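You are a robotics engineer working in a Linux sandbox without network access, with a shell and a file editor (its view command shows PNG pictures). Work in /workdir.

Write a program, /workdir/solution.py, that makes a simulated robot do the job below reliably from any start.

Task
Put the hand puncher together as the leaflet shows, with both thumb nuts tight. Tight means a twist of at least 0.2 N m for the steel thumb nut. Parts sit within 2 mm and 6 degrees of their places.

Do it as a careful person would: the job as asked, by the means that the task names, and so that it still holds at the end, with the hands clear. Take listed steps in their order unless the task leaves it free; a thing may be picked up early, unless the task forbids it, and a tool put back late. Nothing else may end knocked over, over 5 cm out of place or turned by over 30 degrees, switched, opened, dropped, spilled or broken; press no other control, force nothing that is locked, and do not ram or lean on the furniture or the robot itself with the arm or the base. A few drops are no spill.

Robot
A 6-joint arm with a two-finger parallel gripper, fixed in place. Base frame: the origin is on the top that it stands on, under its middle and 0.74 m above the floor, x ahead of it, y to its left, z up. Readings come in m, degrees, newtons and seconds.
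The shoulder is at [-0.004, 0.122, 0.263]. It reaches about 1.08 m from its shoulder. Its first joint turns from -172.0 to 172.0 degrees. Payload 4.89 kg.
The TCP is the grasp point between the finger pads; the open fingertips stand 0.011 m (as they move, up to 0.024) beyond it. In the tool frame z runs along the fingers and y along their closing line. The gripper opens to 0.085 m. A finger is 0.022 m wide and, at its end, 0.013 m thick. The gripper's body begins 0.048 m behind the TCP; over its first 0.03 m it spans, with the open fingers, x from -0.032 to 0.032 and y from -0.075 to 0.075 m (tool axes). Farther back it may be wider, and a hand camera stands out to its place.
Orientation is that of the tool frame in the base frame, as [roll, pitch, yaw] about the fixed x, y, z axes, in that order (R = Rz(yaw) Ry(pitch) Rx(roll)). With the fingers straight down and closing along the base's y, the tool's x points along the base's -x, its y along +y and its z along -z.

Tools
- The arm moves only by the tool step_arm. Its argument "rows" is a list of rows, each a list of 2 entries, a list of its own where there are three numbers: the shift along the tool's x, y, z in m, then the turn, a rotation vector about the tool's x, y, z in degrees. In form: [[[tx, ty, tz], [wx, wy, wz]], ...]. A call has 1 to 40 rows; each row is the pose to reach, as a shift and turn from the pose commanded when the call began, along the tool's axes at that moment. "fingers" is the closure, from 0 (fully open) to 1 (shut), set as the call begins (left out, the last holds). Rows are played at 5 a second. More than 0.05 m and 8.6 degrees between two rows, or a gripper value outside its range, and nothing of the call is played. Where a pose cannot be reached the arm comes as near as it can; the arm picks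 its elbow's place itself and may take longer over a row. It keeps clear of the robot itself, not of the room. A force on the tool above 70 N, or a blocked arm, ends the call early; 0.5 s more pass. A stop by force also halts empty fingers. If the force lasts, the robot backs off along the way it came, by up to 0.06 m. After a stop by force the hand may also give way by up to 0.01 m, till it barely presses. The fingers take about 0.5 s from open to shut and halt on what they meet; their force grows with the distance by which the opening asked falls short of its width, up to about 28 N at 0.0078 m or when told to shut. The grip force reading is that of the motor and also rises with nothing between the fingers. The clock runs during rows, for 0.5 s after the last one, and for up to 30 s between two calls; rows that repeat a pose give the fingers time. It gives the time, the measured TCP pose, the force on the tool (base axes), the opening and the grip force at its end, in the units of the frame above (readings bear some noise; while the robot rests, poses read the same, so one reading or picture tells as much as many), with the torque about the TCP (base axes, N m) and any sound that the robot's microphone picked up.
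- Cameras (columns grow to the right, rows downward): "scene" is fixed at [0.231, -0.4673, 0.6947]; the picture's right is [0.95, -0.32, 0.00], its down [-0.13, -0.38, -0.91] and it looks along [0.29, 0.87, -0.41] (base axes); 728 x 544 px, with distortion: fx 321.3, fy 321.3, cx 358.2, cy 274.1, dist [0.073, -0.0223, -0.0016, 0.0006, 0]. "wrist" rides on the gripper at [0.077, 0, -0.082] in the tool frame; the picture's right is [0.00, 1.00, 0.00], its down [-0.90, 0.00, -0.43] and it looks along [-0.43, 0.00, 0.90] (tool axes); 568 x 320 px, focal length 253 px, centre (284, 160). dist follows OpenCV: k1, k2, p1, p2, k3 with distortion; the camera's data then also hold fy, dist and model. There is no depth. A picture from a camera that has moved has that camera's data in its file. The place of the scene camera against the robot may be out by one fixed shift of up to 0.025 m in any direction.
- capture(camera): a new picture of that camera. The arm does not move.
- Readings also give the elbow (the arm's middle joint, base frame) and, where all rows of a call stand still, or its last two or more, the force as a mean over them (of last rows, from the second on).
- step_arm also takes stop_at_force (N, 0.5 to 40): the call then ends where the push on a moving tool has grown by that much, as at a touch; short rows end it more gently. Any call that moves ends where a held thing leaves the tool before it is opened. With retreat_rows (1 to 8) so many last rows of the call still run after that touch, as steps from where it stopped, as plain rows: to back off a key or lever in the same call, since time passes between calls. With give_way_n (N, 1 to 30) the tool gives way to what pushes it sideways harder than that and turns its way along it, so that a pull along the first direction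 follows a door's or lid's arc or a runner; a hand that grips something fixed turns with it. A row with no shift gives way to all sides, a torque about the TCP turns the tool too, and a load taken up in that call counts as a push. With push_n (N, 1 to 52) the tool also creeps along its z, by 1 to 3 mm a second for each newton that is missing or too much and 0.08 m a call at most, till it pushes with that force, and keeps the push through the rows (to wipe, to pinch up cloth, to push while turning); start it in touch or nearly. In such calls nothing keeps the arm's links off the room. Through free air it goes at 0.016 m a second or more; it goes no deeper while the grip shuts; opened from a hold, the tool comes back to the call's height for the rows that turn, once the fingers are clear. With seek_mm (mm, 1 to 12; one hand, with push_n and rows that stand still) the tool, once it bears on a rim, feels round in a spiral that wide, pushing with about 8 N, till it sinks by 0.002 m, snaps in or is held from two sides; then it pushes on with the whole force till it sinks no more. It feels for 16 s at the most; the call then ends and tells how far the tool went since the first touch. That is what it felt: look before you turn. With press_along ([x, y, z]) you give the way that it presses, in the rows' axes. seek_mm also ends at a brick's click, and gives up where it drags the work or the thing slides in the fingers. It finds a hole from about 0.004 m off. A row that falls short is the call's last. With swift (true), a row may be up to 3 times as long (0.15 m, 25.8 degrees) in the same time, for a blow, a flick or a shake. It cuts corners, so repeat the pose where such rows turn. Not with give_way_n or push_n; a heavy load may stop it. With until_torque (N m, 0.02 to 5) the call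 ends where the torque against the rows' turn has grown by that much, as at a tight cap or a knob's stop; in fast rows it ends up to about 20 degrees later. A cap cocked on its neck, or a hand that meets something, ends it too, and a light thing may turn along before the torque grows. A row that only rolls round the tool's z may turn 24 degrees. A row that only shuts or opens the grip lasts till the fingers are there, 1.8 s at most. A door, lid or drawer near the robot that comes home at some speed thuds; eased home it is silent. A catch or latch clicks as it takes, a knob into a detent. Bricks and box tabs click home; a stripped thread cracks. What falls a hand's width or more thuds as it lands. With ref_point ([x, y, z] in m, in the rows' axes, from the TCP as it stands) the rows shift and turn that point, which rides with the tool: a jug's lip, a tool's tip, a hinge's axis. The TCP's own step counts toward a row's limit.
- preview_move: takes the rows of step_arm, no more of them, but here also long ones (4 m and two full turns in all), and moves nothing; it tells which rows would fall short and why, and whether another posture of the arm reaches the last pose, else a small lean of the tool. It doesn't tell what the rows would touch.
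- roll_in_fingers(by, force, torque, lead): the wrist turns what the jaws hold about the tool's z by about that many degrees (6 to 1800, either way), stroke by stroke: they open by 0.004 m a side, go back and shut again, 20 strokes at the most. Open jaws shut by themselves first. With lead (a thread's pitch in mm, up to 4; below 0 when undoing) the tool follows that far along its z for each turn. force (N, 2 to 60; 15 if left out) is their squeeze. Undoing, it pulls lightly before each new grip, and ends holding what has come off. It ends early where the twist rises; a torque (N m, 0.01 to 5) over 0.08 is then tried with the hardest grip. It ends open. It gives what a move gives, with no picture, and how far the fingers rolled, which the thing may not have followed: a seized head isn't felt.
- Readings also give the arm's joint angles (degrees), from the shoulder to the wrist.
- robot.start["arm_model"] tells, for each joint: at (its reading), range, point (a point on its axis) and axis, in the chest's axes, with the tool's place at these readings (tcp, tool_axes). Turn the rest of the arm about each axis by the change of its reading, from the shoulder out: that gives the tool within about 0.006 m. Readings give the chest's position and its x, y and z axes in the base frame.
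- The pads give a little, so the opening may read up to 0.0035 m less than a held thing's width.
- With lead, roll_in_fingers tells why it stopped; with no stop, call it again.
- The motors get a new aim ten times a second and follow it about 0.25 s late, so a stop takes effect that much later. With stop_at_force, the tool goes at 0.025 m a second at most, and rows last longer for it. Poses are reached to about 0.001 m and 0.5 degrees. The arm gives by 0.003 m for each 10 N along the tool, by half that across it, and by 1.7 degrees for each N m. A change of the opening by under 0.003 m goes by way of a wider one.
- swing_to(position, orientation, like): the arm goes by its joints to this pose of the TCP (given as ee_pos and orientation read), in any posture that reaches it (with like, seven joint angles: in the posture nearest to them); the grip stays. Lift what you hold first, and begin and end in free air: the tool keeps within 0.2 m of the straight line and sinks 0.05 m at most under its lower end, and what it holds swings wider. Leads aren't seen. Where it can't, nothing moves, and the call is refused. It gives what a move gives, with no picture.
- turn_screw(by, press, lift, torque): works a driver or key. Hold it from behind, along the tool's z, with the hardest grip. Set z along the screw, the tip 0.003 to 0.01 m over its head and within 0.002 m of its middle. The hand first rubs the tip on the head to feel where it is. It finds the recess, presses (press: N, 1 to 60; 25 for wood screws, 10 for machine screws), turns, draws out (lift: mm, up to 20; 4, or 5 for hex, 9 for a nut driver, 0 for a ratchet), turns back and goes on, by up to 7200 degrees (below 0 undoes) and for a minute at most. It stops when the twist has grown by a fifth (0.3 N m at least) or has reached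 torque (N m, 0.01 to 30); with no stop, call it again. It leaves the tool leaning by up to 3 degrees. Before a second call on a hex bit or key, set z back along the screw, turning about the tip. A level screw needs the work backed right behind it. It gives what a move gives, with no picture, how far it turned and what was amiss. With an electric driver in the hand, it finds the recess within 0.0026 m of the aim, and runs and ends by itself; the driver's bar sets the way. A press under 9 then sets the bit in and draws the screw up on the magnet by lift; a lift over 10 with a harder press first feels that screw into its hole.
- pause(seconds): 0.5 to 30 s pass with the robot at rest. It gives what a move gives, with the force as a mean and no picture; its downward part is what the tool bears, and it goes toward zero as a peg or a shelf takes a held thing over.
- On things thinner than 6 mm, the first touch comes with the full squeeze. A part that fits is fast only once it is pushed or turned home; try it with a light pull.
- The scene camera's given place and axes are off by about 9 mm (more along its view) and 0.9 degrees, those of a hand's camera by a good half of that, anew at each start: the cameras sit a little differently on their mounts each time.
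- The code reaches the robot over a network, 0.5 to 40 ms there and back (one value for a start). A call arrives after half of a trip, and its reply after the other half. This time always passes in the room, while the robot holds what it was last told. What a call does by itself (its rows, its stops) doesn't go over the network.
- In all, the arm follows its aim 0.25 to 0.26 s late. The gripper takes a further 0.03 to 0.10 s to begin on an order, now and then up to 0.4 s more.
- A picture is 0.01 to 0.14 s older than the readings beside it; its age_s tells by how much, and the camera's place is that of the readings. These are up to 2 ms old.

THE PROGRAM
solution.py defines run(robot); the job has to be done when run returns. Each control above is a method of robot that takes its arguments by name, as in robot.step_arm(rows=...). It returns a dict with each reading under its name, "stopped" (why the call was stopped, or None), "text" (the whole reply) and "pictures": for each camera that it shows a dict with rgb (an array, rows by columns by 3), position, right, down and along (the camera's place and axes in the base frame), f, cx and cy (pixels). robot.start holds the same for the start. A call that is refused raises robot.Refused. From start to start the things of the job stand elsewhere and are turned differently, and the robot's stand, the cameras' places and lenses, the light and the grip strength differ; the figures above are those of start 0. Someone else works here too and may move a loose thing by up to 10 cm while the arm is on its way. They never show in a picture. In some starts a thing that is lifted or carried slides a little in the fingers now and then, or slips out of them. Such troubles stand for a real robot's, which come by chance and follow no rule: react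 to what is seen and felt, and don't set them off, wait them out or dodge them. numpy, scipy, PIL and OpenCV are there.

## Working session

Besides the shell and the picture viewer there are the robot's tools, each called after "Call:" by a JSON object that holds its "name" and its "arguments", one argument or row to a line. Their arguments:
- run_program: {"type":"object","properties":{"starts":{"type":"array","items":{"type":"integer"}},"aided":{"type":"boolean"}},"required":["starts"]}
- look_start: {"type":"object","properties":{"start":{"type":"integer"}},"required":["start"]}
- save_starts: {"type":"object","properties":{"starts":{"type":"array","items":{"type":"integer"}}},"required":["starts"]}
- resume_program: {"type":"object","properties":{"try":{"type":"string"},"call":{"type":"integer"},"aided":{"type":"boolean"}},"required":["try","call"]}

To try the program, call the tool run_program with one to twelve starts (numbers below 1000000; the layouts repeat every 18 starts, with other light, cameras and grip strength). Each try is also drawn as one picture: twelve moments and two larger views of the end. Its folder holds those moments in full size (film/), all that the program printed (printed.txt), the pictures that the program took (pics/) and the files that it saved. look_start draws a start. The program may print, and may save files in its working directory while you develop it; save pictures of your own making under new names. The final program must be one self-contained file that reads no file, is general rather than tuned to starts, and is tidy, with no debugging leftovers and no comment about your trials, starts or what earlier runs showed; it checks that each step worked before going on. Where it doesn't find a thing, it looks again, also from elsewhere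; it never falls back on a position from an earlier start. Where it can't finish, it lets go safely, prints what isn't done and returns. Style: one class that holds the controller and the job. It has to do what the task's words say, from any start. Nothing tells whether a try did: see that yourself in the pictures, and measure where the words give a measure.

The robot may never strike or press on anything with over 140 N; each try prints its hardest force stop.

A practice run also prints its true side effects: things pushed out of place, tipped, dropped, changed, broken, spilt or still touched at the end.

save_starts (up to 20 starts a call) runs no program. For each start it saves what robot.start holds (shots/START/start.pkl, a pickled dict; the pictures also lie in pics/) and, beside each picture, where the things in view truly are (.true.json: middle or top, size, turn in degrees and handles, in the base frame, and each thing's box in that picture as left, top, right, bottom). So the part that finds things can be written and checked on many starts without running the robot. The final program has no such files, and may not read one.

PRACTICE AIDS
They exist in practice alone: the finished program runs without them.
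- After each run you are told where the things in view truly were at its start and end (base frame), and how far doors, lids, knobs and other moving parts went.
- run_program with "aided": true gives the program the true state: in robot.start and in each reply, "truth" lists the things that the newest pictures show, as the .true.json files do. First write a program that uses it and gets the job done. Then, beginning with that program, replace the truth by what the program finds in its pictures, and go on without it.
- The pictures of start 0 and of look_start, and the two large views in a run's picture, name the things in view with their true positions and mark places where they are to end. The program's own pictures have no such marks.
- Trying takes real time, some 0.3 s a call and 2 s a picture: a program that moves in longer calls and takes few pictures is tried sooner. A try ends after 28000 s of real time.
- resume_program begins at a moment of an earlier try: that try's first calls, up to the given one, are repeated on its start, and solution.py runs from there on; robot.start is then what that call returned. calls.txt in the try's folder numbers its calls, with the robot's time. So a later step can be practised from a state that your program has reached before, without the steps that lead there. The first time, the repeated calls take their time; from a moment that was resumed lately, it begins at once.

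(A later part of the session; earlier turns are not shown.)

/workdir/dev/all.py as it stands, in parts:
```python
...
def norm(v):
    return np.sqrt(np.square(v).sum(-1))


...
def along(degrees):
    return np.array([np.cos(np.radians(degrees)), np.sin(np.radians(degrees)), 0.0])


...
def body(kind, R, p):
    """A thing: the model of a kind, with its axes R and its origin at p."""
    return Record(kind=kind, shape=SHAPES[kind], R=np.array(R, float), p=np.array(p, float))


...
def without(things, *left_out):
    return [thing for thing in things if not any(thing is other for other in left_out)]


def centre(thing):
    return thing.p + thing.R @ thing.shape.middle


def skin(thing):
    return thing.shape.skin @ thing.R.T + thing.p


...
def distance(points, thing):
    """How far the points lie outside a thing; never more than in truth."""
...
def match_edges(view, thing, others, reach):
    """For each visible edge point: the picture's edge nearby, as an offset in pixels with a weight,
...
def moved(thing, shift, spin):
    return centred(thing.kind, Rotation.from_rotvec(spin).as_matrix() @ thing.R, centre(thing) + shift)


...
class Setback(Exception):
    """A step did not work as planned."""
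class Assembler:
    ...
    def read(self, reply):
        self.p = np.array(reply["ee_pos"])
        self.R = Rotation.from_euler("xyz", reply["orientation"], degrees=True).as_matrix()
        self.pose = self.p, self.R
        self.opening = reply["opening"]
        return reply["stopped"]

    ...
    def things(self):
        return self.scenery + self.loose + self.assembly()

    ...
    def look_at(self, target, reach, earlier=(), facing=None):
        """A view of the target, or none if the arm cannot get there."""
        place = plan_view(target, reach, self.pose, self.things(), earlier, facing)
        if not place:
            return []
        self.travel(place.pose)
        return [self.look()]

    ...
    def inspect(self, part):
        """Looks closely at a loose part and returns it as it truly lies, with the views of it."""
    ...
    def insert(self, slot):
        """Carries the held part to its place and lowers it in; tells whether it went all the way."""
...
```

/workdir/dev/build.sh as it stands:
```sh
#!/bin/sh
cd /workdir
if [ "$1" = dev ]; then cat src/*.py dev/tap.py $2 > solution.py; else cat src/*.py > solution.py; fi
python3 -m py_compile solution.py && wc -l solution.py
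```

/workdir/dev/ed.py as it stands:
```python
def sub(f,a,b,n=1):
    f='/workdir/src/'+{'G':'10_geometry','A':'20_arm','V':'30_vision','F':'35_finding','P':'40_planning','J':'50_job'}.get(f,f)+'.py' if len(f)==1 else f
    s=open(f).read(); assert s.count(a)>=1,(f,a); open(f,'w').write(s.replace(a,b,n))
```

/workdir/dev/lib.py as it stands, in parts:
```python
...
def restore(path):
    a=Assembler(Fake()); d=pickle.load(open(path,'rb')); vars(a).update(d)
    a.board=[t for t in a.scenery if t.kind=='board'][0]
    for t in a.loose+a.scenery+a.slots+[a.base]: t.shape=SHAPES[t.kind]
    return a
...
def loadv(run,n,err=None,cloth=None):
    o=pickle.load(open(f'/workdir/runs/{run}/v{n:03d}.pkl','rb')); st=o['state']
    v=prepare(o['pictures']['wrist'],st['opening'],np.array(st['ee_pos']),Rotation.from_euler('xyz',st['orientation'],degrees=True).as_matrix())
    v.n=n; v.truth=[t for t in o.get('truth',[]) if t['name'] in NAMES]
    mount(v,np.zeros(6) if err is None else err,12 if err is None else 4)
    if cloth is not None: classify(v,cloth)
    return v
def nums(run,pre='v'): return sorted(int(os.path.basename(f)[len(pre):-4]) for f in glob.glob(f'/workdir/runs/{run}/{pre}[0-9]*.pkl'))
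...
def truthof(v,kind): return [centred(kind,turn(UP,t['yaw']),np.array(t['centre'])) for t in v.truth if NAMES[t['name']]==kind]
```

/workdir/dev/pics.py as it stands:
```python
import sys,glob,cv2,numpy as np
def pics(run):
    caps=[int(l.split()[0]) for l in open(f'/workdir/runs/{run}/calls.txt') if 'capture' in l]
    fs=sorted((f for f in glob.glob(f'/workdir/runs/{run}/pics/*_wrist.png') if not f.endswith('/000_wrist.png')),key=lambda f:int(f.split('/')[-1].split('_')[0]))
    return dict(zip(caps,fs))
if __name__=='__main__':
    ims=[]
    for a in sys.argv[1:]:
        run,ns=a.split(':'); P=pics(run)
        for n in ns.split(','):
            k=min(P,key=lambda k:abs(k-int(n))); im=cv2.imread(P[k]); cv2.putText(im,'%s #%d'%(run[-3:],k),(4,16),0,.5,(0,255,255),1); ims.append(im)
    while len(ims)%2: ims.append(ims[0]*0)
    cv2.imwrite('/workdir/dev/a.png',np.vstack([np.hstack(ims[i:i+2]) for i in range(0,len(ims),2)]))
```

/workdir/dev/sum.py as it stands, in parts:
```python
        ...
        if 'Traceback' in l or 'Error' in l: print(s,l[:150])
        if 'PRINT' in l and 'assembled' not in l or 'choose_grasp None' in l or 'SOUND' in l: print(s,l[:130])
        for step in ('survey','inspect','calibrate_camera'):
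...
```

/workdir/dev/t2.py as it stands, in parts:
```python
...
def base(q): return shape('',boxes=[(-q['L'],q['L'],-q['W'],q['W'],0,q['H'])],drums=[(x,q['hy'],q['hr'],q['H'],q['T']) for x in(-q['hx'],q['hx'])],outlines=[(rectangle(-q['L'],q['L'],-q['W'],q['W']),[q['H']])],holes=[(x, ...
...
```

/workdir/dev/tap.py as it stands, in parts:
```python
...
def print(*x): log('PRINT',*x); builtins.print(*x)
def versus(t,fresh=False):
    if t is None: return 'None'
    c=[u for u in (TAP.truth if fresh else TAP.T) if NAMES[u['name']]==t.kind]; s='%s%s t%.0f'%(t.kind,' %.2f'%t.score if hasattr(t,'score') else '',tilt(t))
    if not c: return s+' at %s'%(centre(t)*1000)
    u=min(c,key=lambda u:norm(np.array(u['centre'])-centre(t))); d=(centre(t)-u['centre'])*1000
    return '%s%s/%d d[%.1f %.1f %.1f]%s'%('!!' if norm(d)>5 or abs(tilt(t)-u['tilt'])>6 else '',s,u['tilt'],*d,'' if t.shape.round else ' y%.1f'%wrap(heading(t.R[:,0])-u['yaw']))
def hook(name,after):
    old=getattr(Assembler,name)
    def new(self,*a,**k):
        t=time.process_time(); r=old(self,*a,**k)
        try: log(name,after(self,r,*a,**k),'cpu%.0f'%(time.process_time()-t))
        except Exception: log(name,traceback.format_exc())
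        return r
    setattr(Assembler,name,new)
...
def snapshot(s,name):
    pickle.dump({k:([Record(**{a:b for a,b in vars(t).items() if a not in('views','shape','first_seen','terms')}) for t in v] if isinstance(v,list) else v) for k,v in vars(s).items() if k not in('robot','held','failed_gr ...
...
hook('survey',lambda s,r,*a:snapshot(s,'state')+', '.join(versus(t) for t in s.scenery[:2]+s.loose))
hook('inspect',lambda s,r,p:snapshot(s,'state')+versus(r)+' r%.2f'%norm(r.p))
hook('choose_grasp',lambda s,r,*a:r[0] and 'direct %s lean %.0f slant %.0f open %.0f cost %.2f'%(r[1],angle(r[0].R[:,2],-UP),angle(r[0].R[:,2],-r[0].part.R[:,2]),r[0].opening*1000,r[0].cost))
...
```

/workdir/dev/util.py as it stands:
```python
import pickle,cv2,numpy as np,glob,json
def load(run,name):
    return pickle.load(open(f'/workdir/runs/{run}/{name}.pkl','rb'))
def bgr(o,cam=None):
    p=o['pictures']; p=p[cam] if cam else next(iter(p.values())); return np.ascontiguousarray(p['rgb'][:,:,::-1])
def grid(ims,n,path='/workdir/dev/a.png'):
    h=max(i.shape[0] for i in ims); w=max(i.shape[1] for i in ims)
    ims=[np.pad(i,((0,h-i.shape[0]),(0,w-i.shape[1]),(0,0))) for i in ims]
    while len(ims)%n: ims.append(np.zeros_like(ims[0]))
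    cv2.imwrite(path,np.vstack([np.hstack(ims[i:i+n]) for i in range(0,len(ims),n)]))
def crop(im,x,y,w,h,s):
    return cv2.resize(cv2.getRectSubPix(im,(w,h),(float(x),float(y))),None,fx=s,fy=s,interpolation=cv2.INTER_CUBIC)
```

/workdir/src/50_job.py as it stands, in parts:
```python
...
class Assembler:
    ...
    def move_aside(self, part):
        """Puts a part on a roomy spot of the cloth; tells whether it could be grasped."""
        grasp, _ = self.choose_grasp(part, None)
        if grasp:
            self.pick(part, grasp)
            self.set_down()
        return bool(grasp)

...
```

```bash
cd /workdir/dev && cat > /tmp/e.py <<'E'
from ed import sub
sub('F','''def find_small(wanted''','''def amiss(part, views, others):
    """Whether the views fail to show a part, or a stretch of a long one, where its edges should be in sight."""
    matches = [match_edges(view, part, others, 3) for view in views]
    points, weights = (np.concatenate([match[k] for match in matches]) for k in (0, 2))
    stretches = np.int32(np.round((points - part.p) @ part.R[:, 0] / 0.038)) + 3
    return ((np.bincount(stretches, weights, 1) + 6) / (np.bincount(stretches, minlength=1) + 6)).min() < 0.26


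def find_small(wanted''')
sub('J','''    def locate_base(self''','''    def strays(self, views, part):
        """The loose parts besides the given one that the views do not show in their places."""
        return [other for other in without(self.loose, part) if amiss(other, views, without(self.things(), other))]

    def check_way(self, part):
        """Looks over the way from an inspected part to the base, and again at what seems to have been moved."""
        for other in self.strays(part.views + self.look_at((part.p + self.base.p) / 2, 0.33), part):
            self.inspect(other)

    def locate_base(self''')
sub('J','''        others = without(self.things(), part)
        self.failed_grasps.append(grasp.pose)''','''        others = without(self.things(), part)
        self.failed_grasps.append(grasp.pose)''')
sub('J','''            raise Setback(f"the {part.kind} is not between the fingers")
''','''            raise Setback(f"the {part.kind} is not between the fingers")
        if self.strays([view], part):
            raise Setback(f"something near the {part.kind} has been moved")
''')
sub('J','''        found.views = views
        self.loose = without(self.loose, part) + [found]
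        return found
''','''        found.views = views
        self.loose = without(self.loose, part) + [found]
        return found
''')
E
PYTHONPATH=. python3 /tmp/e.py; cd ..; cat > dev/t71.py <<'E'
import sys; sys.path.insert(0,'/workdir/dev')
from lib import *
import re
from multiprocessing import Pool
def value(part, views, others):
    matches = [match_edges(view, part, others, 3) for view in views]
    points, weights = (np.concatenate([match[k] for match in matches]) for k in (0, 2))
    stretches = np.int32(np.round((points - part.p) @ part.R[:, 0] / 0.038)) + 3
    return ((np.bincount(stretches, weights, 1) + 6) / (np.bincount(stretches, minlength=1) + 6)).min(),len(points)
def work(run):
    rng=np.random.default_rng(1); res=[]
    log=open(f'/workdir/runs/{run}/log.txt').read(); caps=nums(run)
    jobs=[]
    for m in re.finditer(r'#(\d+) \d+s survey',log):
        n=int(m[1]); jobs+=[('wide',n,[k],0) for k in [k for k in caps if k<=n][-6:]]
    for m in re.finditer(r'#(\d+) \d+s inspect (!!)?(\w+)',log):
        n=int(m[1]); jobs.append(('close',n,[k for k in caps if k<=n][-(3 if m[3] in('bar','strip') else 2):],1))
    for m in re.finditer(r'#(\d+) \d+s pick support',log):
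        n=int(m[1]); jobs.append(('pick',[k for k in nums(run,'state') if k<=n][-1],[n-2],1))
    for typ,n,ks,cut in jobs:
        a=restore(f'/workdir/runs/{run}/state{n:03d}.pkl')
        views=[loadv(run,k,a.mount_error) for k in ks]
        for part in a.loose[:len(a.loose)-cut]:
            others=without(a.things(),part)
            T=[t for v in views for t in truthof(v,part.kind)]
            err=min([norm(centre(t)-centre(part)) for t in T],default=9)
            m,c=value(part,views,others)
            if c>5: res.append(dict(m=m,c=c,typ=typ,run=run,call=ks[-1],kind=part.kind,err=err,fake=False,score=getattr(part,'score',0)))
            q=body(part.kind,part.R,part.p+.06*along(rng.uniform(0,360)))
            if all(distance(skin(q),o).min()>-.001 for o in others if o.kind not in('board','clutter')):
                m,c=value(q,views,others)
                if c>25: res.append(dict(m=m,c=c,typ=typ,kind=part.kind,fake=True))
    return res
if __name__=='__main__':
    runs=[os.path.basename(r) for p in('031','034','039','044') for r in sorted(glob.glob(f'/workdir/runs/{p}_start*')) if os.path.exists(r+'/log.txt')]
    with Pool(2) as P: R=sum(P.map(work,runs),[])
    for typ in('wide','close','pick'):
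      for k in('die','spring','nut','pin','strip','bar'):
        t=[r['m'] for r in R if r['typ']==typ and r['kind']==k and not r['fake'] and r['err']<.005]; f=[r['m'] for r in R if r['typ']==typ and r['kind']==k and r['fake']]
        if t and f: print(typ,k,len(t),np.percentile(t,[0,1,5,50]).round(2),'fake',len(f),[round(np.mean(np.array(f)<th),2) for th in(.26,.3,.35)])
    for r in R:
        if not r['fake'] and r['m']<.33: print(r['typ'],r['run'],r['call'],r['kind'],'err %.3f m %.2f n %d score %.2f'%(r['err'],r['m'],r['c'],r['score']))
E
time OMP_NUM_THREADS=1 timeout 500 python3 dev/t71.py
```

```text
wide die 263 [0.41 0.66 0.68 0.81] fake 198 [np.float64(0.83), np.float64(0.89), np.float64(0.96)]
wide spring 433 [0.58 0.72 0.78 0.88] fake 348 [np.float64(0.81), np.float64(0.86), np.float64(0.94)]
wide nut 404 [0.47 0.53 0.6  0.74] fake 323 [np.float64(0.83), np.float64(0.89), np.float64(0.94)]
wide pin 386 [0.52 0.55 0.62 0.77] fake 326 [np.float64(0.89), np.float64(0.93), np.float64(0.97)]
wide strip 250 [0.53 0.62 0.75 0.91] fake 106 [np.float64(0.51), np.float64(0.7), np.float64(0.86)]
wide bar 235 [0.52 0.61 0.67 0.8 ] fake 118 [np.float64(0.73), np.float64(0.82), np.float64(0.94)]
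close die 26 [0.53 0.54 0.58 0.75] fake 21 [np.float64(0.86), np.float64(0.9), np.float64(0.95)]
close spring 349 [0.27 0.57 0.66 0.78] fake 266 [np.float64(0.86), np.float64(0.9), np.float64(0.92)]
close nut 238 [0.39 0.4  0.48 0.63] fake 157 [np.float64(0.89), np.float64(0.94), np.float64(0.98)]
close pin 410 [0.31 0.4  0.51 0.68] fake 315 [np.float64(0.82), np.float64(0.9), np.float64(0.96)]
close strip 90 [0.26 0.28 0.5  0.82] fake 54 [np.float64(0.72), np.float64(0.8), np.float64(0.83)]
close bar 141 [0.44 0.46 0.6  0.75] fake 66 [np.float64(0.77), np.float64(0.86), np.float64(0.97)]
pick die 5 [0.62 0.62 0.63 0.7 ] fake 4 [np.float64(1.0), np.float64(1.0), np.float64(1.0)]
pick spring 117 [0.27 0.3  0.52 0.73] fake 65 [np.float64(0.95), np.float64(0.98), np.float64(1.0)]
pick nut 58 [0.37 0.38 0.47 0.57] fake 37 [np.float64(0.95), np.float64(0.95), np.float64(0.97)]
pick pin 124 [0.3  0.35 0.41 0.61] fake 70 [np.float64(0.9), np.float64(0.94), np.float64(0.99)]
pick strip 23 [0.34 0.35 0.38 0.73] fake 6 [np.float64(0.17), np.float64(0.17), np.float64(0.83)]
pick bar 54 [0.28 0.36 0.48 0.71] fake 23 [np.float64(0.52), np.float64(0.74), np.float64(0.87)]
close 031_start132 34 nut err 0.005 m 0.27 n 141 score 0.68
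close 031_start132 134 nut err 0.005 m 0.28 n 118 score 0.68
close 034_start144 59 pin err 0.012 m 0.15 n 83 score 0.63
close 034_start145 56 strip err 0.002 m 0.32 n 109 score 0.81
close 034_start145 157 spring err 0.002 m 0.27 n 79 score 0.66
pick 034_start145 108 spring err 0.002 m 0.27 n 55 score 0.66
pick 034_start145 163 spring err 0.002 m 0.29 n 61 score 0.66
close 034_start147 34 strip err 0.003 m 0.28 n 232 score 0.88
close 039_start164 88 strip err 0.004 m 0.26 n 196 score 0.79
close 039_start164 128 pin err 0.004 m 0.32 n 86 score 0.00
close 039_start164 176 pin err 0.004 m 0.31 n 230 score 0.00
close 039_start164 202 pin err 0.004 m 0.33 n 159 score 0.00
pick 039_start164 114 bar err 0.001 m 0.28 n 51 score 0.77
pick 044_start165 229 pin err 0.001 m 0.30 n 54 score 0.74
close 044_start167 132 pin err 0.069 m 0.15 n 44 score 0.66
close 044_start167 158 pin err 0.069 m 0.10 n 147 score 0.66
close 044_start167 186 pin err 0.069 m 0.17 n 55 score 0.66
close 044_start167 247 pin err 0.069 m 0.12 n 105 score 0.66
pick 044_start167 164 pin err 0.069 m 0.14 n 48 score 0.66
wide 044_start168 630 pin err 0.063 m 0.33 n 38 score 0.41
wide 044_start168 899 pin err 0.346 m 0.25 n 89 score 0.50
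wide 044_start168 901 pin err 0.346 m 0.20 n 87 score 0.50
close 044_start168 60 strip err 0.063 m 0.18 n 56 score 0.90
close 044_start168 78 spring err 0.050 m 0.28 n 43 score 0.90
close 044_start168 189 pin err 0.086 m 0.12 n 132 score 0.60
close 044_start168 245 pin err 0.086 m 0.19 n 126 score 0.60
real	0m23.139s
user	0m40.869s
sys	0m2.182s
```

```bash
cd /workdir/dev && cat > /tmp/e.py <<'E'
from ed import sub
sub('F','''def amiss(part, views, others):
    """Whether the views fail to show a part, or a stretch of a long one, where its edges should be in sight."""''',
'''def presence(part, views, others):
    """From 0 to 1: how well the views show a part, or the worst stretch of a long one; high if it is out of sight."""''')
sub('F',''' + 6)).min() < 0.26''',''' + 6)).min()''')
sub('J','''    def strays(self, views, part):
        """The loose parts besides the given one that the views do not show in their places."""
        return [other for other in without(self.loose, part) if amiss(other, views, without(self.things(), other))]

    def check_way(self, part):
        """Looks over the way from an inspected part to the base, and again at what seems to have been moved."""
        for other in self.strays(part.views + self.look_at((part.p + self.base.p) / 2, 0.33), part):
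            self.inspect(other)
''','''    def strays(self, part, views, limit):
        """The loose parts besides the given one whose presence in the views is under the limit."""
        return [other for other in without(self.loose, part)
                if presence(other, views, without(self.things(), other)) < limit]

    def size_up(self, part):
        """Inspects a part that is to be carried, and whatever seems to have been moved along its way to the base."""
        self.inspect(part)
        for other in self.strays(part, part.views + self.look_at((part.p + self.base.p) / 2, 0.33), 0.36):
            self.inspect(other)
''')
sub('J','if self.strays([view], part):','if self.strays(part, [view], 0.24):')
sub('J','''        """Looks closely at a loose part and returns it as it truly lies, with the views of it."""''','''        """Looks closely at a loose part; notes how it truly lies and keeps the views of it."""''')
sub('J','''        found.views = views
        self.loose = without(self.loose, part) + [found]
        return found
''','''        part.R, part.p, part.score, part.views = found.R, found.p, found.score, views
''')
sub('J','any(self.move_aside(self.inspect(other)) for other in neighbours)','any(self.move_aside(other) for other in neighbours)')
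sub('J','''could be grasped."""
        grasp, _ =''','''could be grasped."""
        self.size_up(part)
        grasp, _ =''')
sub('J','''                part = self.inspect(part)
                if self.move_aside''','''                if self.move_aside''')
sub('J','''        others = without(self.things(), strips[0], part)
''','''        strip = strips[0]
        others = without(self.things(), strip, part)
''')
sub('J','''        strip = self.inspect(strips[0])
''','''        self.size_up(strip)
''')
sub('J','''            part = self.inspect(part)
            grasp, direct''','''            self.size_up(part)
            grasp, direct''')
E
PYTHONPATH=. python3 /tmp/e.py; cd ..; grep -n "inspect\|size_up\|\.score" src/50_job.py; awk 'length>120{print FILENAME": "FNR}' src/*.py
python3 - <<'E'
s=open('/workdir/dev/tap.py').read()
s=s.replace("hook('inspect',lambda s,r,p:snapshot(s,'state')+versus(r)+' r%.2f'%norm(r.p))","hook('inspect',lambda s,r,p:snapshot(s,'state')+versus(p)+' r%.2f'%norm(p.p))\nhook('strays',lambda s,r,p,v,l:'%d views '%len(v)+' '.join('STRAY '+versus(t,True) for t in r))")
open('/workdir/dev/tap.py','w').write(s)
s=open('/workdir/dev/sum.py').read()
s=s.replace("or 'SOUND' in l:","or 'SOUND' in l or 'STRAY' in l:")
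open('/workdir/dev/sum.py','w').write(s)
E
cat > /tmp/t.py <<'E'
import sys; sys.path.insert(0,'/workdir/dev')
from lib import *
from pics import pics
P=pics('035_start152'); print(open('/workdir/runs/035_start152/printed.txt').read()[:900]); print(len(P))
E
python3 /tmp/t.py
```

```text
188:        if bases and max(scores) > CONVINCING or found and found.score > 0.3:
198:            if not thing or thing.score < 0.3:
242:                if part and part.score > CONVINCING:
247:            if sum(part.score > CERTAIN for part in self.loose) == len(self.to_fit()):
250:    def inspect(self, part):
258:        if not found or found.score < CONVINCING:
262:        part.R, part.p, part.score, part.views = found.R, found.p, found.score, views
269:    def size_up(self, part):
271:        self.inspect(part)
273:            self.inspect(other)
400:        self.size_up(part)
424:        self.size_up(strip)
522:            self.size_up(part)
Setback: the nut is not between the jaws.
Setback: the nut is not where it was.
Setback: the nut is not where it was.
Setback: the nut is not where it was.
Setback: the nut is not where it was.
Setback: the nut is not where it was.
Setback: the nut is not where it was.
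Not done: fit a nut, fit a spring, fit a spring, fit a pin, fit a pin, tighten a nut, tighten a nut.

265
```

```bash
cd /workdir && grep -n "roll_in" runs/035_start152/calls.txt; python3 - <<'E'
import sys; sys.path.insert(0,'/workdir/dev')
from pics import pics
P=pics('035_start152'); L=open('/workdir/runs/035_start152/calls.txt').read().split('\n')
ks=sorted(P); print([(k,L[k-1].split()[1]) for k in ks if 200<k<340])
E
```

```text
199:199 474.0 s roll_in_fingers
200:200 492.4 s roll_in_fingers
290:290 769.3 s roll_in_fingers
291:291 828.7 s roll_in_fingers
292:292 860.3 s roll_in_fingers
[(205, '500.3'), (207, '502.9'), (209, '505.5'), (211, '509.9'), (213, '512.8'), (215, '515.3'), (217, '517.8'), (219, '519.9'), (221, '522.0'), (223, '524.2'), (225, '526.6'), (227, '528.8'), (229, '530.9'), (231, '533.1'), (233, '535.1'), (235, '540.1'), (237, '542.3'), (239, '544.5'), (241, '546.6'), (243, '548.4'), (245, '550.4'), (248, '585.5'), (250, '587.7'), (252, '589.9'), (254, '592.1'), (256, '594.2'), (258, '596.2'), (261, '633.2'), (263, '635.8'), (265, '637.9'), (267, '640.1'), (269, '642.4'), (271, '644.4'), (273, '677.3'), (275, '681.4'), (281, '694.6'), (283, '695.8'), (286, '702.8'), (296, '865.2'), (298, '868.1'), (300, '871.5'), (302, '874.1'), (307, '881.9'), (309, '884.7'), (311, '887.3'), (313, '892.0'), (315, '894.9'), (317, '897.6'), (319, '900.3'), (321, '903.5'), (323, '905.9'), (325, '908.1'), (327, '910.3'), (329, '912.6'), (331, '914.6'), (333, '919.8'), (335, '921.9'), (337, '924.1'), (339, '926.4')]
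```

```bash
cd /workdir && python3 - <<'E'
import sys; sys.path.insert(0,'/workdir/dev')
from pics import pics
P=pics('035_start152'); L=open('/workdir/runs/035_start152/calls.txt').read().split('\n')
ks=sorted(P); print([(k,L[k-1].split()[1]) for k in ks if 340<k<480])
E
python3 dev/pics.py 035_start152:307,309,348,350,372,374,376,378
```

```text
[(341, '928.1'), (343, '930.2'), (346, '940.4'), (348, '942.6'), (350, '944.8'), (352, '947.0'), (354, '949.2'), (356, '951.2'), (359, '988.8'), (361, '991.3'), (363, '993.5'), (365, '995.6'), (367, '997.8'), (369, '999.8'), (371, '1034.3'), (373, '1036.5'), (378, '1044.1'), (380, '1046.8'), (382, '1049.3'), (384, '1053.8'), (386, '1056.7'), (388, '1059.3'), (390, '1061.7'), (392, '1065.0'), (394, '1067.4'), (396, '1069.6'), (398, '1071.8'), (400, '1074.1'), (402, '1076.1'), (404, '1081.1'), (406, '1083.3'), (408, '1085.5'), (410, '1087.6'), (412, '1089.4'), (414, '1091.4'), (417, '1101.5'), (419, '1103.7'), (421, '1105.8'), (423, '1108.0'), (425, '1110.2'), (427, '1112.1'), (430, '1119.9'), (432, '1122.3'), (434, '1124.5'), (436, '1126.7'), (438, '1128.8'), (440, '1130.8'), (442, '1165.3'), (444, '1167.5'), (449, '1175.6'), (451, '1178.4'), (453, '1180.9'), (455, '1185.8'), (457, '1188.6'), (459, '1191.5'), (461, '1194.0'), (463, '1197.4'), (465, '1199.8'), (467, '1202.0'), (469, '1204.2'), (471, '1206.6'), (473, '1208.6'), (475, '1213.6'), (477, '1215.8'), (479, '1218.0')]
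```

View /workdir/dev/a.png

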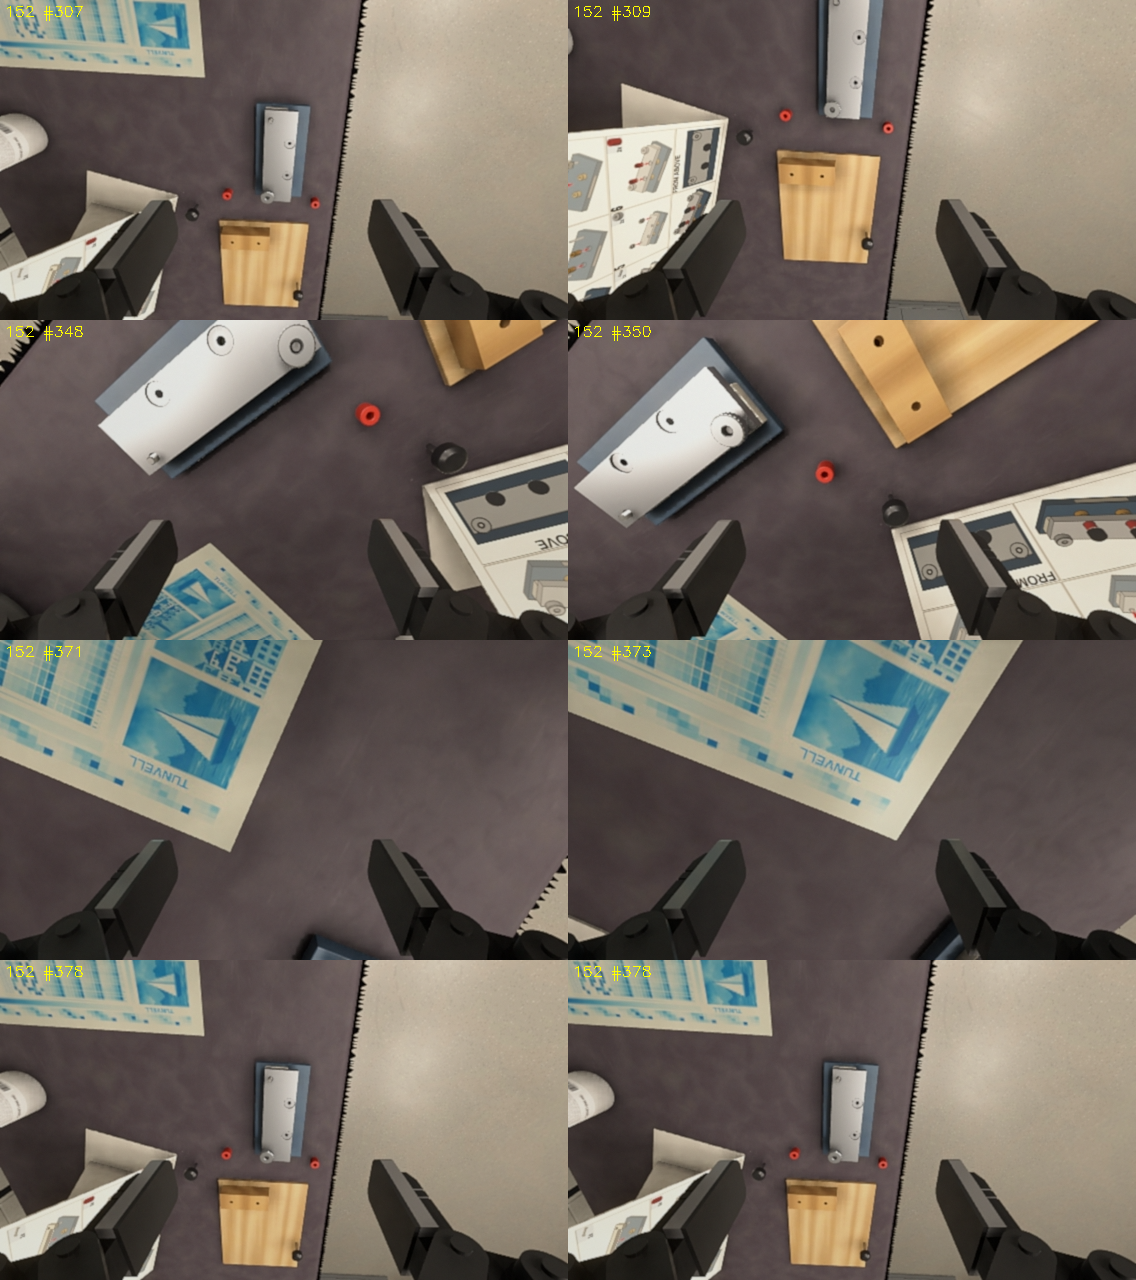

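```bash
cd /workdir && dev/build.sh dev
```

```text
1963 solution.py
```

Call:
{"name": "run_program", "arguments": {
  "starts": [168,167,177,178,179,180,181,189,194],
  "aided": true
}}

```text
start 168: the program ran to its end; ended at 1240 s after 467 calls; force stops 0; side effects: none; picture: runs/047_start168/film.png
truly, at the start (base frame, m): hand punch base middle [0.486, -0.025, 0.027], turned 122.0 degrees; stop strip middle [0.953, 0.035, 0.016], turned -178.0 degrees; guide bar middle [0.955, -0.043, 0.016], turned -178.0 degrees; punch die middle [0.908, -0.14, 0.009], turned -157.0 degrees; rubber spring middle [0.724, 0.054, 0.01], turned -43.0 degrees; punch pin middle [0.7, 0.105, 0.024], turned 149.0 degrees; punch die middle [1.101, 0.108, 0.009], turned -56.0 degrees; rubber spring middle [0.61, 0.088, 0.01], turned -105.0 degrees; punch pin middle [0.768, -0.117, 0.024], turned -179.0 degrees; steel thumb nut middle [0.642, 0.041, 0.008], turned -143.0 degrees; steel thumb nut middle [0.853, -0.154, 0.008], turned -90.0 degrees; plate cleaner cap middle [0.55, -0.47, 0.231], turned -165.0 degrees
truly, at the end (base frame, m): hand punch base middle [0.484, -0.025, 0.027], turned 122.0 degrees; stop strip middle [0.473, -0.032, 0.024], turned 121.0 degrees; guide bar middle [0.481, -0.026, 0.038], turned 122.0 degrees; rubber spring middle [0.478, 0.012, 0.052], turned -55.0 degrees; punch pin middle [0.514, -0.045, 0.056], turned 131.0 degrees; rubber spring middle [0.514, -0.045, 0.052], turned -121.0 degrees; punch pin middle [0.479, 0.013, 0.056], turned -177.0 degrees; steel thumb nut middle [0.506, -0.103, 0.052], turned -148.0 degrees; steel thumb nut middle [0.424, 0.03, 0.052], turned -111.0 degrees; plate cleaner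 cap middle [0.55, -0.47, 0.231], turned -165.0 degrees
truly, parts that move: plate cleaner flip lid turns from 0 (shut) to 140 (open) degrees: 125 at the start, 125 to 125 on the way, 125 at the end
Setback: the strip is not between the fingers.
The hand puncher is assembled and both nuts are tight.

start 167: the program ran to its end; ended at 1253 s after 454 calls; force stops 0; side effects: none; picture: runs/047_start167/film.png
truly, at the start (base frame, m): hand punch base middle [0.546, 0.025, 0.027], turned -90.0 degrees; stop strip middle [1.054, 0.067, 0.012], turned -173.0 degrees; guide bar middle [0.929, -0.124, 0.012], turned -9.0 degrees; punch die middle [0.804, -0.114, 0.009], turned 95.0 degrees; rubber spring middle [0.866, 0.052, 0.019], turned 155.0 degrees; punch pin middle [0.776, -0.04, 0.033], turned -70.0 degrees; punch die middle [0.971, 0.009, 0.018], turned 83.0 degrees; rubber spring middle [0.836, -0.02, 0.019], turned 111.0 degrees; punch pin middle [0.639, -0.077, 0.024], turned 161.0 degrees; steel thumb nut middle [0.792, 0.052, 0.017], turned 72.0 degrees; steel thumb nut middle [0.911, -0.031, 0.017], turned 111.0 degrees
truly, at the end (base frame, m): hand punch base middle [0.542, 0.026, 0.027], turned -89.0 degrees; stop strip middle [0.555, 0.027, 0.024], turned -89.0 degrees; guide bar middle [0.545, 0.027, 0.038], turned -89.0 degrees; rubber spring middle [0.527, -0.007, 0.052], turned 146.0 degrees; punch pin middle [0.528, -0.007, 0.056], turned -77.0 degrees; rubber spring middle [0.526, 0.061, 0.052], turned 119.0 degrees; punch pin middle [0.527, 0.061, 0.056], turned 171.0 degrees; steel thumb nut middle [0.563, 0.105, 0.052], turned 48.0 degrees; steel thumb nut middle [0.566, -0.051, 0.052], turned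 79.0 degrees
truly, parts that move: plate cleaner flip lid turns from 0 (shut) to 140 (open) degrees: 125 at the start, 125 to 125 on the way, 125 at the end
Setback: the nut is not between the fingers.
The hand puncher is assembled and both nuts are tight.

start 177: the program ran to its end; ended at 1093 s after 397 calls; force stops 0; side effects: none; picture: runs/047_start177/film.png
truly, at the start (base frame, m): hand punch base middle [0.616, 0.027, 0.027], turned -93.0 degrees; stop strip middle [1.091, 0.145, 0.012], turned -150.0 degrees; guide bar middle [0.93, -0.011, 0.016], turned 180.0 degrees; punch die middle [0.974, -0.095, 0.009], turned -154.0 degrees; rubber spring middle [0.703, 0.162, 0.01], turned -71.0 degrees; punch pin middle [0.926, 0.123, 0.033], turned 86.0 degrees; punch die middle [0.823, 0.046, 0.018], turned -1.0 degrees; rubber spring middle [0.7, 0.081, 0.01], turned -136.0 degrees; punch pin middle [0.525, 0.036, 0.024], turned 109.0 degrees; steel thumb nut middle [0.787, 0.18, 0.008], turned 20.0 degrees; steel thumb nut middle [0.701, 0.022, 0.008], turned -178.0 degrees; plate cleaner cap middle [0.55, -0.42, 0.231], turned -165.0 degrees; plate cleaner flip lid middle [0.558, -0.449, 0.254], turned to 125.0 degrees (shut 0.0, open 140.0); plate cleaner bottle middle [0.55, -0.42, 0.119], turned -165.0 degrees; large printing plate middle [0.276, -0.306, 0.0], turned -180.0 degrees
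truly, at the end (base frame, m): hand punch base middle [0.611, 0.027, 0.027], turned -93.0 degrees; stop strip middle [0.623, 0.026, 0.024], turned -93.0 degrees; guide bar middle [0.614, 0.027, 0.038], turned -94.0 degrees; punch die middle [0.594, -0.006, 0.02], turned -147.0 degrees; rubber spring middle [0.594, -0.005, 0.052], turned -79.0 degrees; punch pin middle [0.594, -0.005, 0.056], turned 71.0 degrees; punch die middle [0.598, 0.062, 0.02], turned 10.0 degrees; rubber spring middle [0.598, 0.062, 0.052], turned -129.0 degrees; punch pin middle [0.598, 0.062, 0.056], turned 116.0 degrees; steel thumb nut middle [0.628, -0.052, 0.052], turned 17.0 degrees; steel thumb nut middle [0.637, 0.104, 0.052], turned 164.0 degrees
truly, parts that move: plate cleaner flip lid turns from 0 (shut) to 140 (open) degrees: 125 at the start, 125 to 125 on the way, 125 at the end
The hand puncher is assembled and both nuts are tight.

start 178: the program ran to its end; ended at 1110 s after 401 calls; force stops 0; side effects: none; picture: runs/047_start178/film.png
truly, at the start (base frame, m): hand punch base middle [0.597, -0.198, 0.027], turned 24.0 degrees; stop strip middle [0.907, -0.499, 0.016], turned 136.0 degrees; guide bar middle [0.88, -0.625, 0.016], turned 165.0 degrees; punch die middle [0.8, -0.369, 0.018], turned 123.0 degrees; rubber spring middle [0.722, -0.242, 0.01], turned 177.0 degrees; punch pin middle [0.742, -0.446, 0.035], turned 136.0 degrees; punch die middle [0.782, -0.469, 0.018], turned -129.0 degrees; rubber spring middle [0.728, -0.551, 0.01], turned -48.0 degrees; punch pin middle [0.615, -0.465, 0.024], turned 42.0 degrees; steel thumb nut middle [0.853, -0.32, 0.017], turned -95.0 degrees; steel thumb nut middle [0.68, -0.407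, 0.008], turned -179.0 degrees; plate cleaner cap middle [0.269, -0.58, 0.231], turned 150.0 degrees; plate cleaner flip lid middle [0.254, -0.606, 0.254], turned to 125.0 degrees (shut 0.0, open 140.0); plate cleaner bottle middle [0.269, -0.58, 0.119], turned 150.0 degrees; large printing plate middle [0.155, -0.305, 0.0], turned 135.0 degrees
truly, at the end (base frame, m): hand punch base middle [0.597, -0.196, 0.027], turned 23.0 degrees; stop strip middle [0.592, -0.185, 0.025], turned 23.0 degrees; guide bar middle [0.595, -0.194, 0.038], turned 23.0 degrees; rubber spring middle [0.571, -0.223, 0.052], turned -180.0 degrees; punch pin middle [0.633, -0.197, 0.056], turned 139.0 degrees; rubber spring middle [0.633, -0.196, 0.052], turned -24.0 degrees; punch pin middle [0.571, -0.223, 0.056], turned 66.0 degrees; steel thumb nut middle [0.66, -0.145, 0.052], turned -111.0 degrees; steel thumb nut middle [0.516, -0.207, 0.052], turned 163.0 degrees
truly, parts that move: plate cleaner flip lid turns from 0 (shut) to 140 (open) degrees: 125 at the start, 125 to 125 on the way, 125 at the end
The hand puncher is assembled and both nuts are tight.

start 179: the program ran to its end; ended at 1070 s after 398 calls; force stops 0; side effects: none; picture: runs/047_start179/film.png
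truly, at the start (base frame, m): hand punch base middle [0.501, 0.112, 0.027], turned 130.0 degrees; stop strip middle [1.074, 0.167, 0.013], turned 42.0 degrees; guide bar middle [0.93, 0.039, 0.016], turned 180.0 degrees; punch die middle [0.9, -0.033, 0.009], turned 97.0 degrees; rubber spring middle [0.799, 0.168, 0.019], turned -75.0 degrees; punch pin middle [0.958, -0.054, 0.024], turned 45.0 degrees; punch die middle [0.616, -0.067, 0.009], turned -123.0 degrees; rubber spring middle [0.819, 0.228, 0.01], turned 2.0 degrees; punch pin middle [0.742, 0.14, 0.033], turned -25.0 degrees; steel thumb nut middle [0.668, 0.0, 0.008], turned 132.0 degrees; steel thumb nut middle [0.665, 0.198, 0.008], turned -26.0 degrees
truly, at the end (base frame, m): hand punch base middle [0.499, 0.112, 0.027], turned 130.0 degrees; stop strip middle [0.489, 0.103, 0.024], turned 130.0 degrees; guide bar middle [0.497, 0.109, 0.038], turned 131.0 degrees; rubber spring middle [0.533, 0.095, 0.052], turned -83.0 degrees; punch pin middle [0.488, 0.147, 0.056], turned 55.0 degrees; rubber spring middle [0.488, 0.147, 0.052], turned -7.0 degrees; punch pin middle [0.533, 0.095, 0.056], turned -35.0 degrees; steel thumb nut middle [0.431, 0.157, 0.052], turned 177.0 degrees; steel thumb nut middle [0.532, 0.038, 0.052], turned -3.0 degrees; plate cleaner cap middle [0.55, -0.37, 0.231], turned -165.0 degrees; plate cleaner flip lid middle [0.558, -0.399, 0.254], turned to 125.0 degrees (shut 0.0, open 140.0); plate cleaner bottle middle [0.55, -0.37, 0.119], turned -165.0 degrees
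truly, parts that move: plate cleaner flip lid turns from 0 (shut) to 140 (open) degrees: 125 at the start, 125 to 125 on the way, 125 at the end
The hand puncher is assembled and both nuts are tight.

start 180: the program ran to its end; ended at 1098 s after 403 calls; force stops 0; side effects: none; picture: runs/047_start180/film.png
truly, at the start (base frame, m): hand punch base middle [0.455, 0.092, 0.027], turned 171.0 degrees; stop strip middle [0.936, 0.106, 0.016], turned 177.0 degrees; guide bar middle [0.974, -0.001, 0.016], turned 162.0 degrees; punch die middle [0.801, -0.056, 0.009], turned -116.0 degrees; rubber spring middle [0.584, -0.001, 0.01], turned -10.0 degrees; punch pin middle [0.955, 0.212, 0.024], turned -128.0 degrees; punch die middle [1.091, 0.12, 0.009], turned -179.0 degrees; rubber spring middle [0.669, 0.118, 0.01], turned -77.0 degrees; punch pin middle [0.833, 0.208, 0.016], turned 176.0 degrees; steel thumb nut middle [0.692, -0.003, 0.008], turned 80.0 degrees; steel thumb nut middle [0.616, 0.134, 0.008], turned 78.0 degrees
truly, at the end (base frame, m): hand punch base middle [0.454, 0.092, 0.027], turned 171.0 degrees; stop strip middle [0.453, 0.079, 0.024], turned 170.0 degrees; guide bar middle [0.454, 0.088, 0.038], turned 171.0 degrees; rubber spring middle [0.491, 0.1, 0.052], turned 2.0 degrees; punch pin middle [0.423, 0.112, 0.056], turned -132.0 degrees; rubber spring middle [0.423, 0.111, 0.052], turned -84.0 degrees; punch pin middle [0.491, 0.1, 0.056], turned -164.0 degrees; steel thumb nut middle [0.374, 0.083, 0.052], turned 61.0 degrees; steel thumb nut middle [0.528, 0.057, 0.052], turned 43.0 degrees; plate cleaner cap middle [0.55, -0.37, 0.231], turned -165.0 degrees
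truly, parts that move: plate cleaner flip lid turns from 0 (shut) to 140 (open) degrees: 125 at the start, 125 to 125 on the way, 125 at the end
The hand puncher is assembled and both nuts are tight.

start 181: the program ran to its end; ended at 1237 s after 469 calls; force stops 0; side effects: none; picture: runs/047_start181/film.png
truly, at the start (base frame, m): hand punch base middle [0.49, 0.054, 0.027], turned 173.0 degrees; stop strip middle [0.997, 0.084, 0.015], turned -38.0 degrees; guide bar middle [0.934, -0.113, 0.014], turned 153.0 degrees; punch die middle [0.791, -0.079, 0.018], turned 62.0 degrees; rubber spring middle [0.779, -0.13, 0.01], turned 40.0 degrees; punch pin middle [0.527, -0.077, 0.024], turned 56.0 degrees; punch die middle [0.869, 0.126, 0.009], turned -144.0 degrees; rubber spring middle [0.612, -0.14, 0.01], turned 113.0 degrees; punch pin middle [0.65, -0.041, 0.014], turned -93.0 degrees; steel thumb nut middle [0.666, -0.105, 0.008], turned 69.0 degrees; steel thumb nut middle [0.793, 0.069, 0.017], turned -83.0 degrees
truly, at the end (base frame, m): hand punch base middle [0.49, 0.054, 0.027], turned 172.0 degrees; stop strip middle [0.488, 0.042, 0.024], turned 172.0 degrees; guide bar middle [0.49, 0.051, 0.038], turned 172.0 degrees; rubber spring middle [0.459, 0.074, 0.052], turned 51.0 degrees; punch pin middle [0.526, 0.064, 0.056], turned 69.0 degrees; rubber spring middle [0.526, 0.064, 0.052], turned 127.0 degrees; punch pin middle [0.459, 0.074, 0.056], turned -135.0 degrees; steel thumb nut middle [0.564, 0.022, 0.052], turned 55.0 degrees; steel thumb nut middle [0.409, 0.044, 0.052], turned -116.0 degrees
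truly, parts that move: plate cleaner flip lid turns from 0 (shut) to 140 (open) degrees: 125 at the start, 125 to 125 on the way, 125 at the end
Setback: the strip is no longer in the fingers.
The hand puncher is assembled and both nuts are tight.

start 189: the program ran to its end; ended at 1295 s after 502 calls; force stops 0; side effects: none; picture: runs/047_start189/film.png
truly, at the start (base frame, m): hand punch base middle [0.526, -0.163, 0.027], turned 106.0 degrees; stop strip middle [0.811, -0.504, 0.016], turned 135.0 degrees; guide bar middle [0.729, -0.594, 0.014], turned -42.0 degrees; punch die middle [0.879, -0.626, 0.009], turned -162.0 degrees; rubber spring middle [0.589, -0.326, 0.01], turned -49.0 degrees; punch pin middle [0.585, -0.499, 0.024], turned 5.0 degrees; punch die middle [0.938, -0.563, 0.011], turned -139.0 degrees; rubber spring middle [0.643, -0.38, 0.01], turned 112.0 degrees; punch pin middle [0.487, -0.299, 0.024], turned -31.0 degrees; steel thumb nut middle [0.745, -0.284, 0.008], turned -43.0 degrees; steel thumb nut middle [0.416, -0.369, 0.008], turned 9.0 degrees; plate cleaner cap middle [0.198, -0.58, 0.231], turned 150.0 degrees; plate cleaner flip lid middle [0.183, -0.606, 0.254], turned to 125.0 degrees (shut 0.0, open 140.0); plate cleaner bottle middle [0.198, -0.58, 0.119], turned 150.0 degrees; large printing plate middle [0.084, -0.305, 0.0], turned 135.0 degrees
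truly, at the end (base frame, m): hand punch base middle [0.525, -0.163, 0.027], turned 106.0 degrees; stop strip middle [0.513, -0.166, 0.024], turned 106.0 degrees; guide bar middle [0.521, -0.163, 0.038], turned 106.0 degrees; rubber spring middle [0.548, -0.191, 0.052], turned -21.0 degrees; punch pin middle [0.529, -0.125, 0.056], turned 32.0 degrees; rubber spring middle [0.529, -0.126, 0.052], turned 123.0 degrees; punch pin middle [0.548, -0.191, 0.056], turned -25.0 degrees; steel thumb nut middle [0.482, -0.094, 0.052], turned -63.0 degrees; steel thumb nut middle [0.525, -0.244, 0.052], turned -14.0 degrees; plate cleaner cap middle [0.198, -0.58, 0.231], turned 150.0 degrees
truly, parts that move: plate cleaner flip lid turns from 0 (shut) to 140 (open) degrees: 125 at the start, 125 to 125 on the way, 125 at the end
Setback: the strip is not where it was.
The hand puncher is assembled and both nuts are tight.

start 194: the program ran to its end; ended at 1253 s after 459 calls; force stops 0; side effects: none; picture: runs/047_start194/film.png
truly, at the start (base frame, m): hand punch base middle [0.545, 0.132, 0.027], turned -155.0 degrees; stop strip middle [1.061, 0.194, 0.014], turned 166.0 degrees; guide bar middle [0.93, 0.039, 0.016], turned 180.0 degrees; punch die middle [0.717, 0.19, 0.011], turned -92.0 degrees; rubber spring middle [1.078, 0.03, 0.01], turned -34.0 degrees; punch pin middle [0.842, -0.029, 0.024], turned 173.0 degrees; punch die middle [0.763, -0.017, 0.009], turned -5.0 degrees; rubber spring middle [0.597, 0.014, 0.01], turned -158.0 degrees; punch pin middle [0.639, 0.015, 0.024], turned -92.0 degrees; steel thumb nut middle [0.891, 0.225, 0.009], turned -97.0 degrees; steel thumb nut middle [0.813, 0.173, 0.017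], turned -55.0 degrees; plate cleaner cap middle [0.55, -0.37, 0.231], turned -165.0 degrees; plate cleaner bottle middle [0.55, -0.37, 0.119], turned -165.0 degrees; leaflet middle [0.781, -0.181, 0.133], turned -178.0 degrees; large printing plate middle [0.276, -0.256, 0.0], turned -180.0 degrees
truly, at the end (base frame, m): hand punch base middle [0.544, 0.133, 0.027], turned -156.0 degrees; stop strip middle [0.55, 0.121, 0.024], turned -156.0 degrees; guide bar middle [0.544, 0.13, 0.038], turned -156.0 degrees; punch die middle [0.569, 0.16, 0.02], turned -70.0 degrees; rubber spring middle [0.506, 0.133, 0.052], turned -79.0 degrees; punch pin middle [0.506, 0.133, 0.056], turned 177.0 degrees; punch die middle [0.507, 0.133, 0.02], turned -1.0 degrees; rubber spring middle [0.568, 0.16, 0.052], turned -132.0 degrees; punch pin middle [0.567, 0.16, 0.056], turned -61.0 degrees; steel thumb nut middle [0.482, 0.081, 0.052], turned -81.0 degrees; steel thumb nut middle [0.624, 0.144, 0.052], turned -74.0 degrees
The hand puncher is assembled and both nuts are tight.
```

```bash
cd /workdir && n=$(ls -dt runs/*/ | head -1 | cut -c6-8); python3 dev/sum.py $n | grep -v survey
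```

```text
167 #180 376s PRINT Setback: the nut is not between the fingers.
167 #239 478s pick support 0.34 open 27.2 cpu0
168 #123 248s PRINT Setback: the strip is not between the fingers.
178 #138 302s pick support 0.41 open 62.9 cpu0
179 #62 141s seated ok | support 0.69 colour 0.79 !!die t0/23 d[0.7 -1.1 -2.2] off [ 0.04 -0.79  0.93] cpu0
180 #328 inspect pin 0.59 t53/55 d[0.1 -0.8 0.4]
181 #108 234s PRINT Setback: the strip is no longer in the fingers.
181 #405 inspect pin 0.59 t95/93 d[1.2 -0.2 0.5]
189 #38 88s strays 3 views STRAY !!strip 0.91 t0/0 d[-49.8 -39.6 -0.5] y15.0 cpu0
189 #44 95s PRINT Setback: the strip is not where it was.
189 #115 inspect !!die 0.84 t0/180 d[-0.1 0.3 -0.5]
189 #140 282s seated ok | support 0.87 colour 0.78 !!die t1/180 d[-0.2 0.4 -0.6] off [-0.41 -0.05 -0.55] cpu0
194 #229 477s pick support 0.44 open 26.9 cpu0
```

```bash
cd /workdir; ls; ls runs | tail -15; cat dev/build.sh; wc -l src/*.py; cat dev/sum.py
```

```text
__pycache__
dev
pics
runs
shots
solution.py
src
start0
044_start172
044_start174
044_start175
045_start1091
046_start1091
046_start151
047_start167
047_start168
047_start177
047_start178
047_start179
047_start180
047_start181
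047_start189
047_start194
#!/bin/sh
cd /workdir
if [ "$1" = dev ]; then cat src/*.py dev/tap.py $2 > solution.py; else cat src/*.py > solution.py; fi
python3 -m py_compile solution.py && wc -l solution.py
  255 src/10_geometry.py
  135 src/20_arm.py
  154 src/30_vision.py
  344 src/35_finding.py
  383 src/40_planning.py
  619 src/50_job.py
 1890 total
import re,sys,glob,numpy as np,collections
S=collections.defaultdict(list)
for f in sorted(glob.glob(f'/workdir/runs/{sys.argv[1]}_start*/log.txt')):
    s=f.split('start')[1].split('/')[0]
    for l in open(f):
        l=l.strip(); n=l.split()[0] if l else ''
        if 'Traceback' in l or 'Error' in l: print(s,l[:150])
        if 'PRINT' in l and 'assembled' not in l or 'choose_grasp None' in l or 'SOUND' in l or 'STRAY' in l: print(s,l[:130])
        for step in ('survey','inspect','calibrate_camera'):
            if f' {step} ' in l:
                for m in re.finditer(r'(!!)?(\w+) ?([\d.]+)? t(\d+)/(\d+) d\[(.*?)\]',l):
                    e=np.linalg.norm(np.array(m[6].split(),float)); sc=float(m[3] or 1); S[step,m[2]].append((sc,e))
                    if m[2]!='leaflet' and (m[1] or e>2.5 or sc<.6) or e>10: print(s,n,step,m[0])
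        m=re.search(r'seated (\w+) \| support ([\d.]+) colour ([\d.]+) (!!)?(\w+)',l)
        if m and (m[1]=='ok' and (m[4] or float(m[2])<.66 or float(m[3])<.35) or m[1]=='None' and (not m[4] or float(m[2])>.45 and float(m[3])>.1)): print(s,l[:140])
        if 'lower_into False' in l: print(s,l[:100])
        m=re.search(r'pick support ([\d.]+)',l)
        if m and (float(m[1])<.45 or '!!' in l): print(s,l[:120])
        m=re.search(r'locate_base support ([\d.]+) .* d\[(.*?)\]',l)
        if m and (float(m[1])<.5 or np.linalg.norm(np.array(m[2].split(),float))>2): print(s,l[:120])
if len(sys.argv)>2:
    for k,v in sorted(S.items()): v=np.array(v); print(k,len(v),'score min %.2f med %.2f err med %.1f max %.1f'%(v[:,0].min(),np.median(v[:,0]),np.median(v[:,1]),v[:,1].max()))
```

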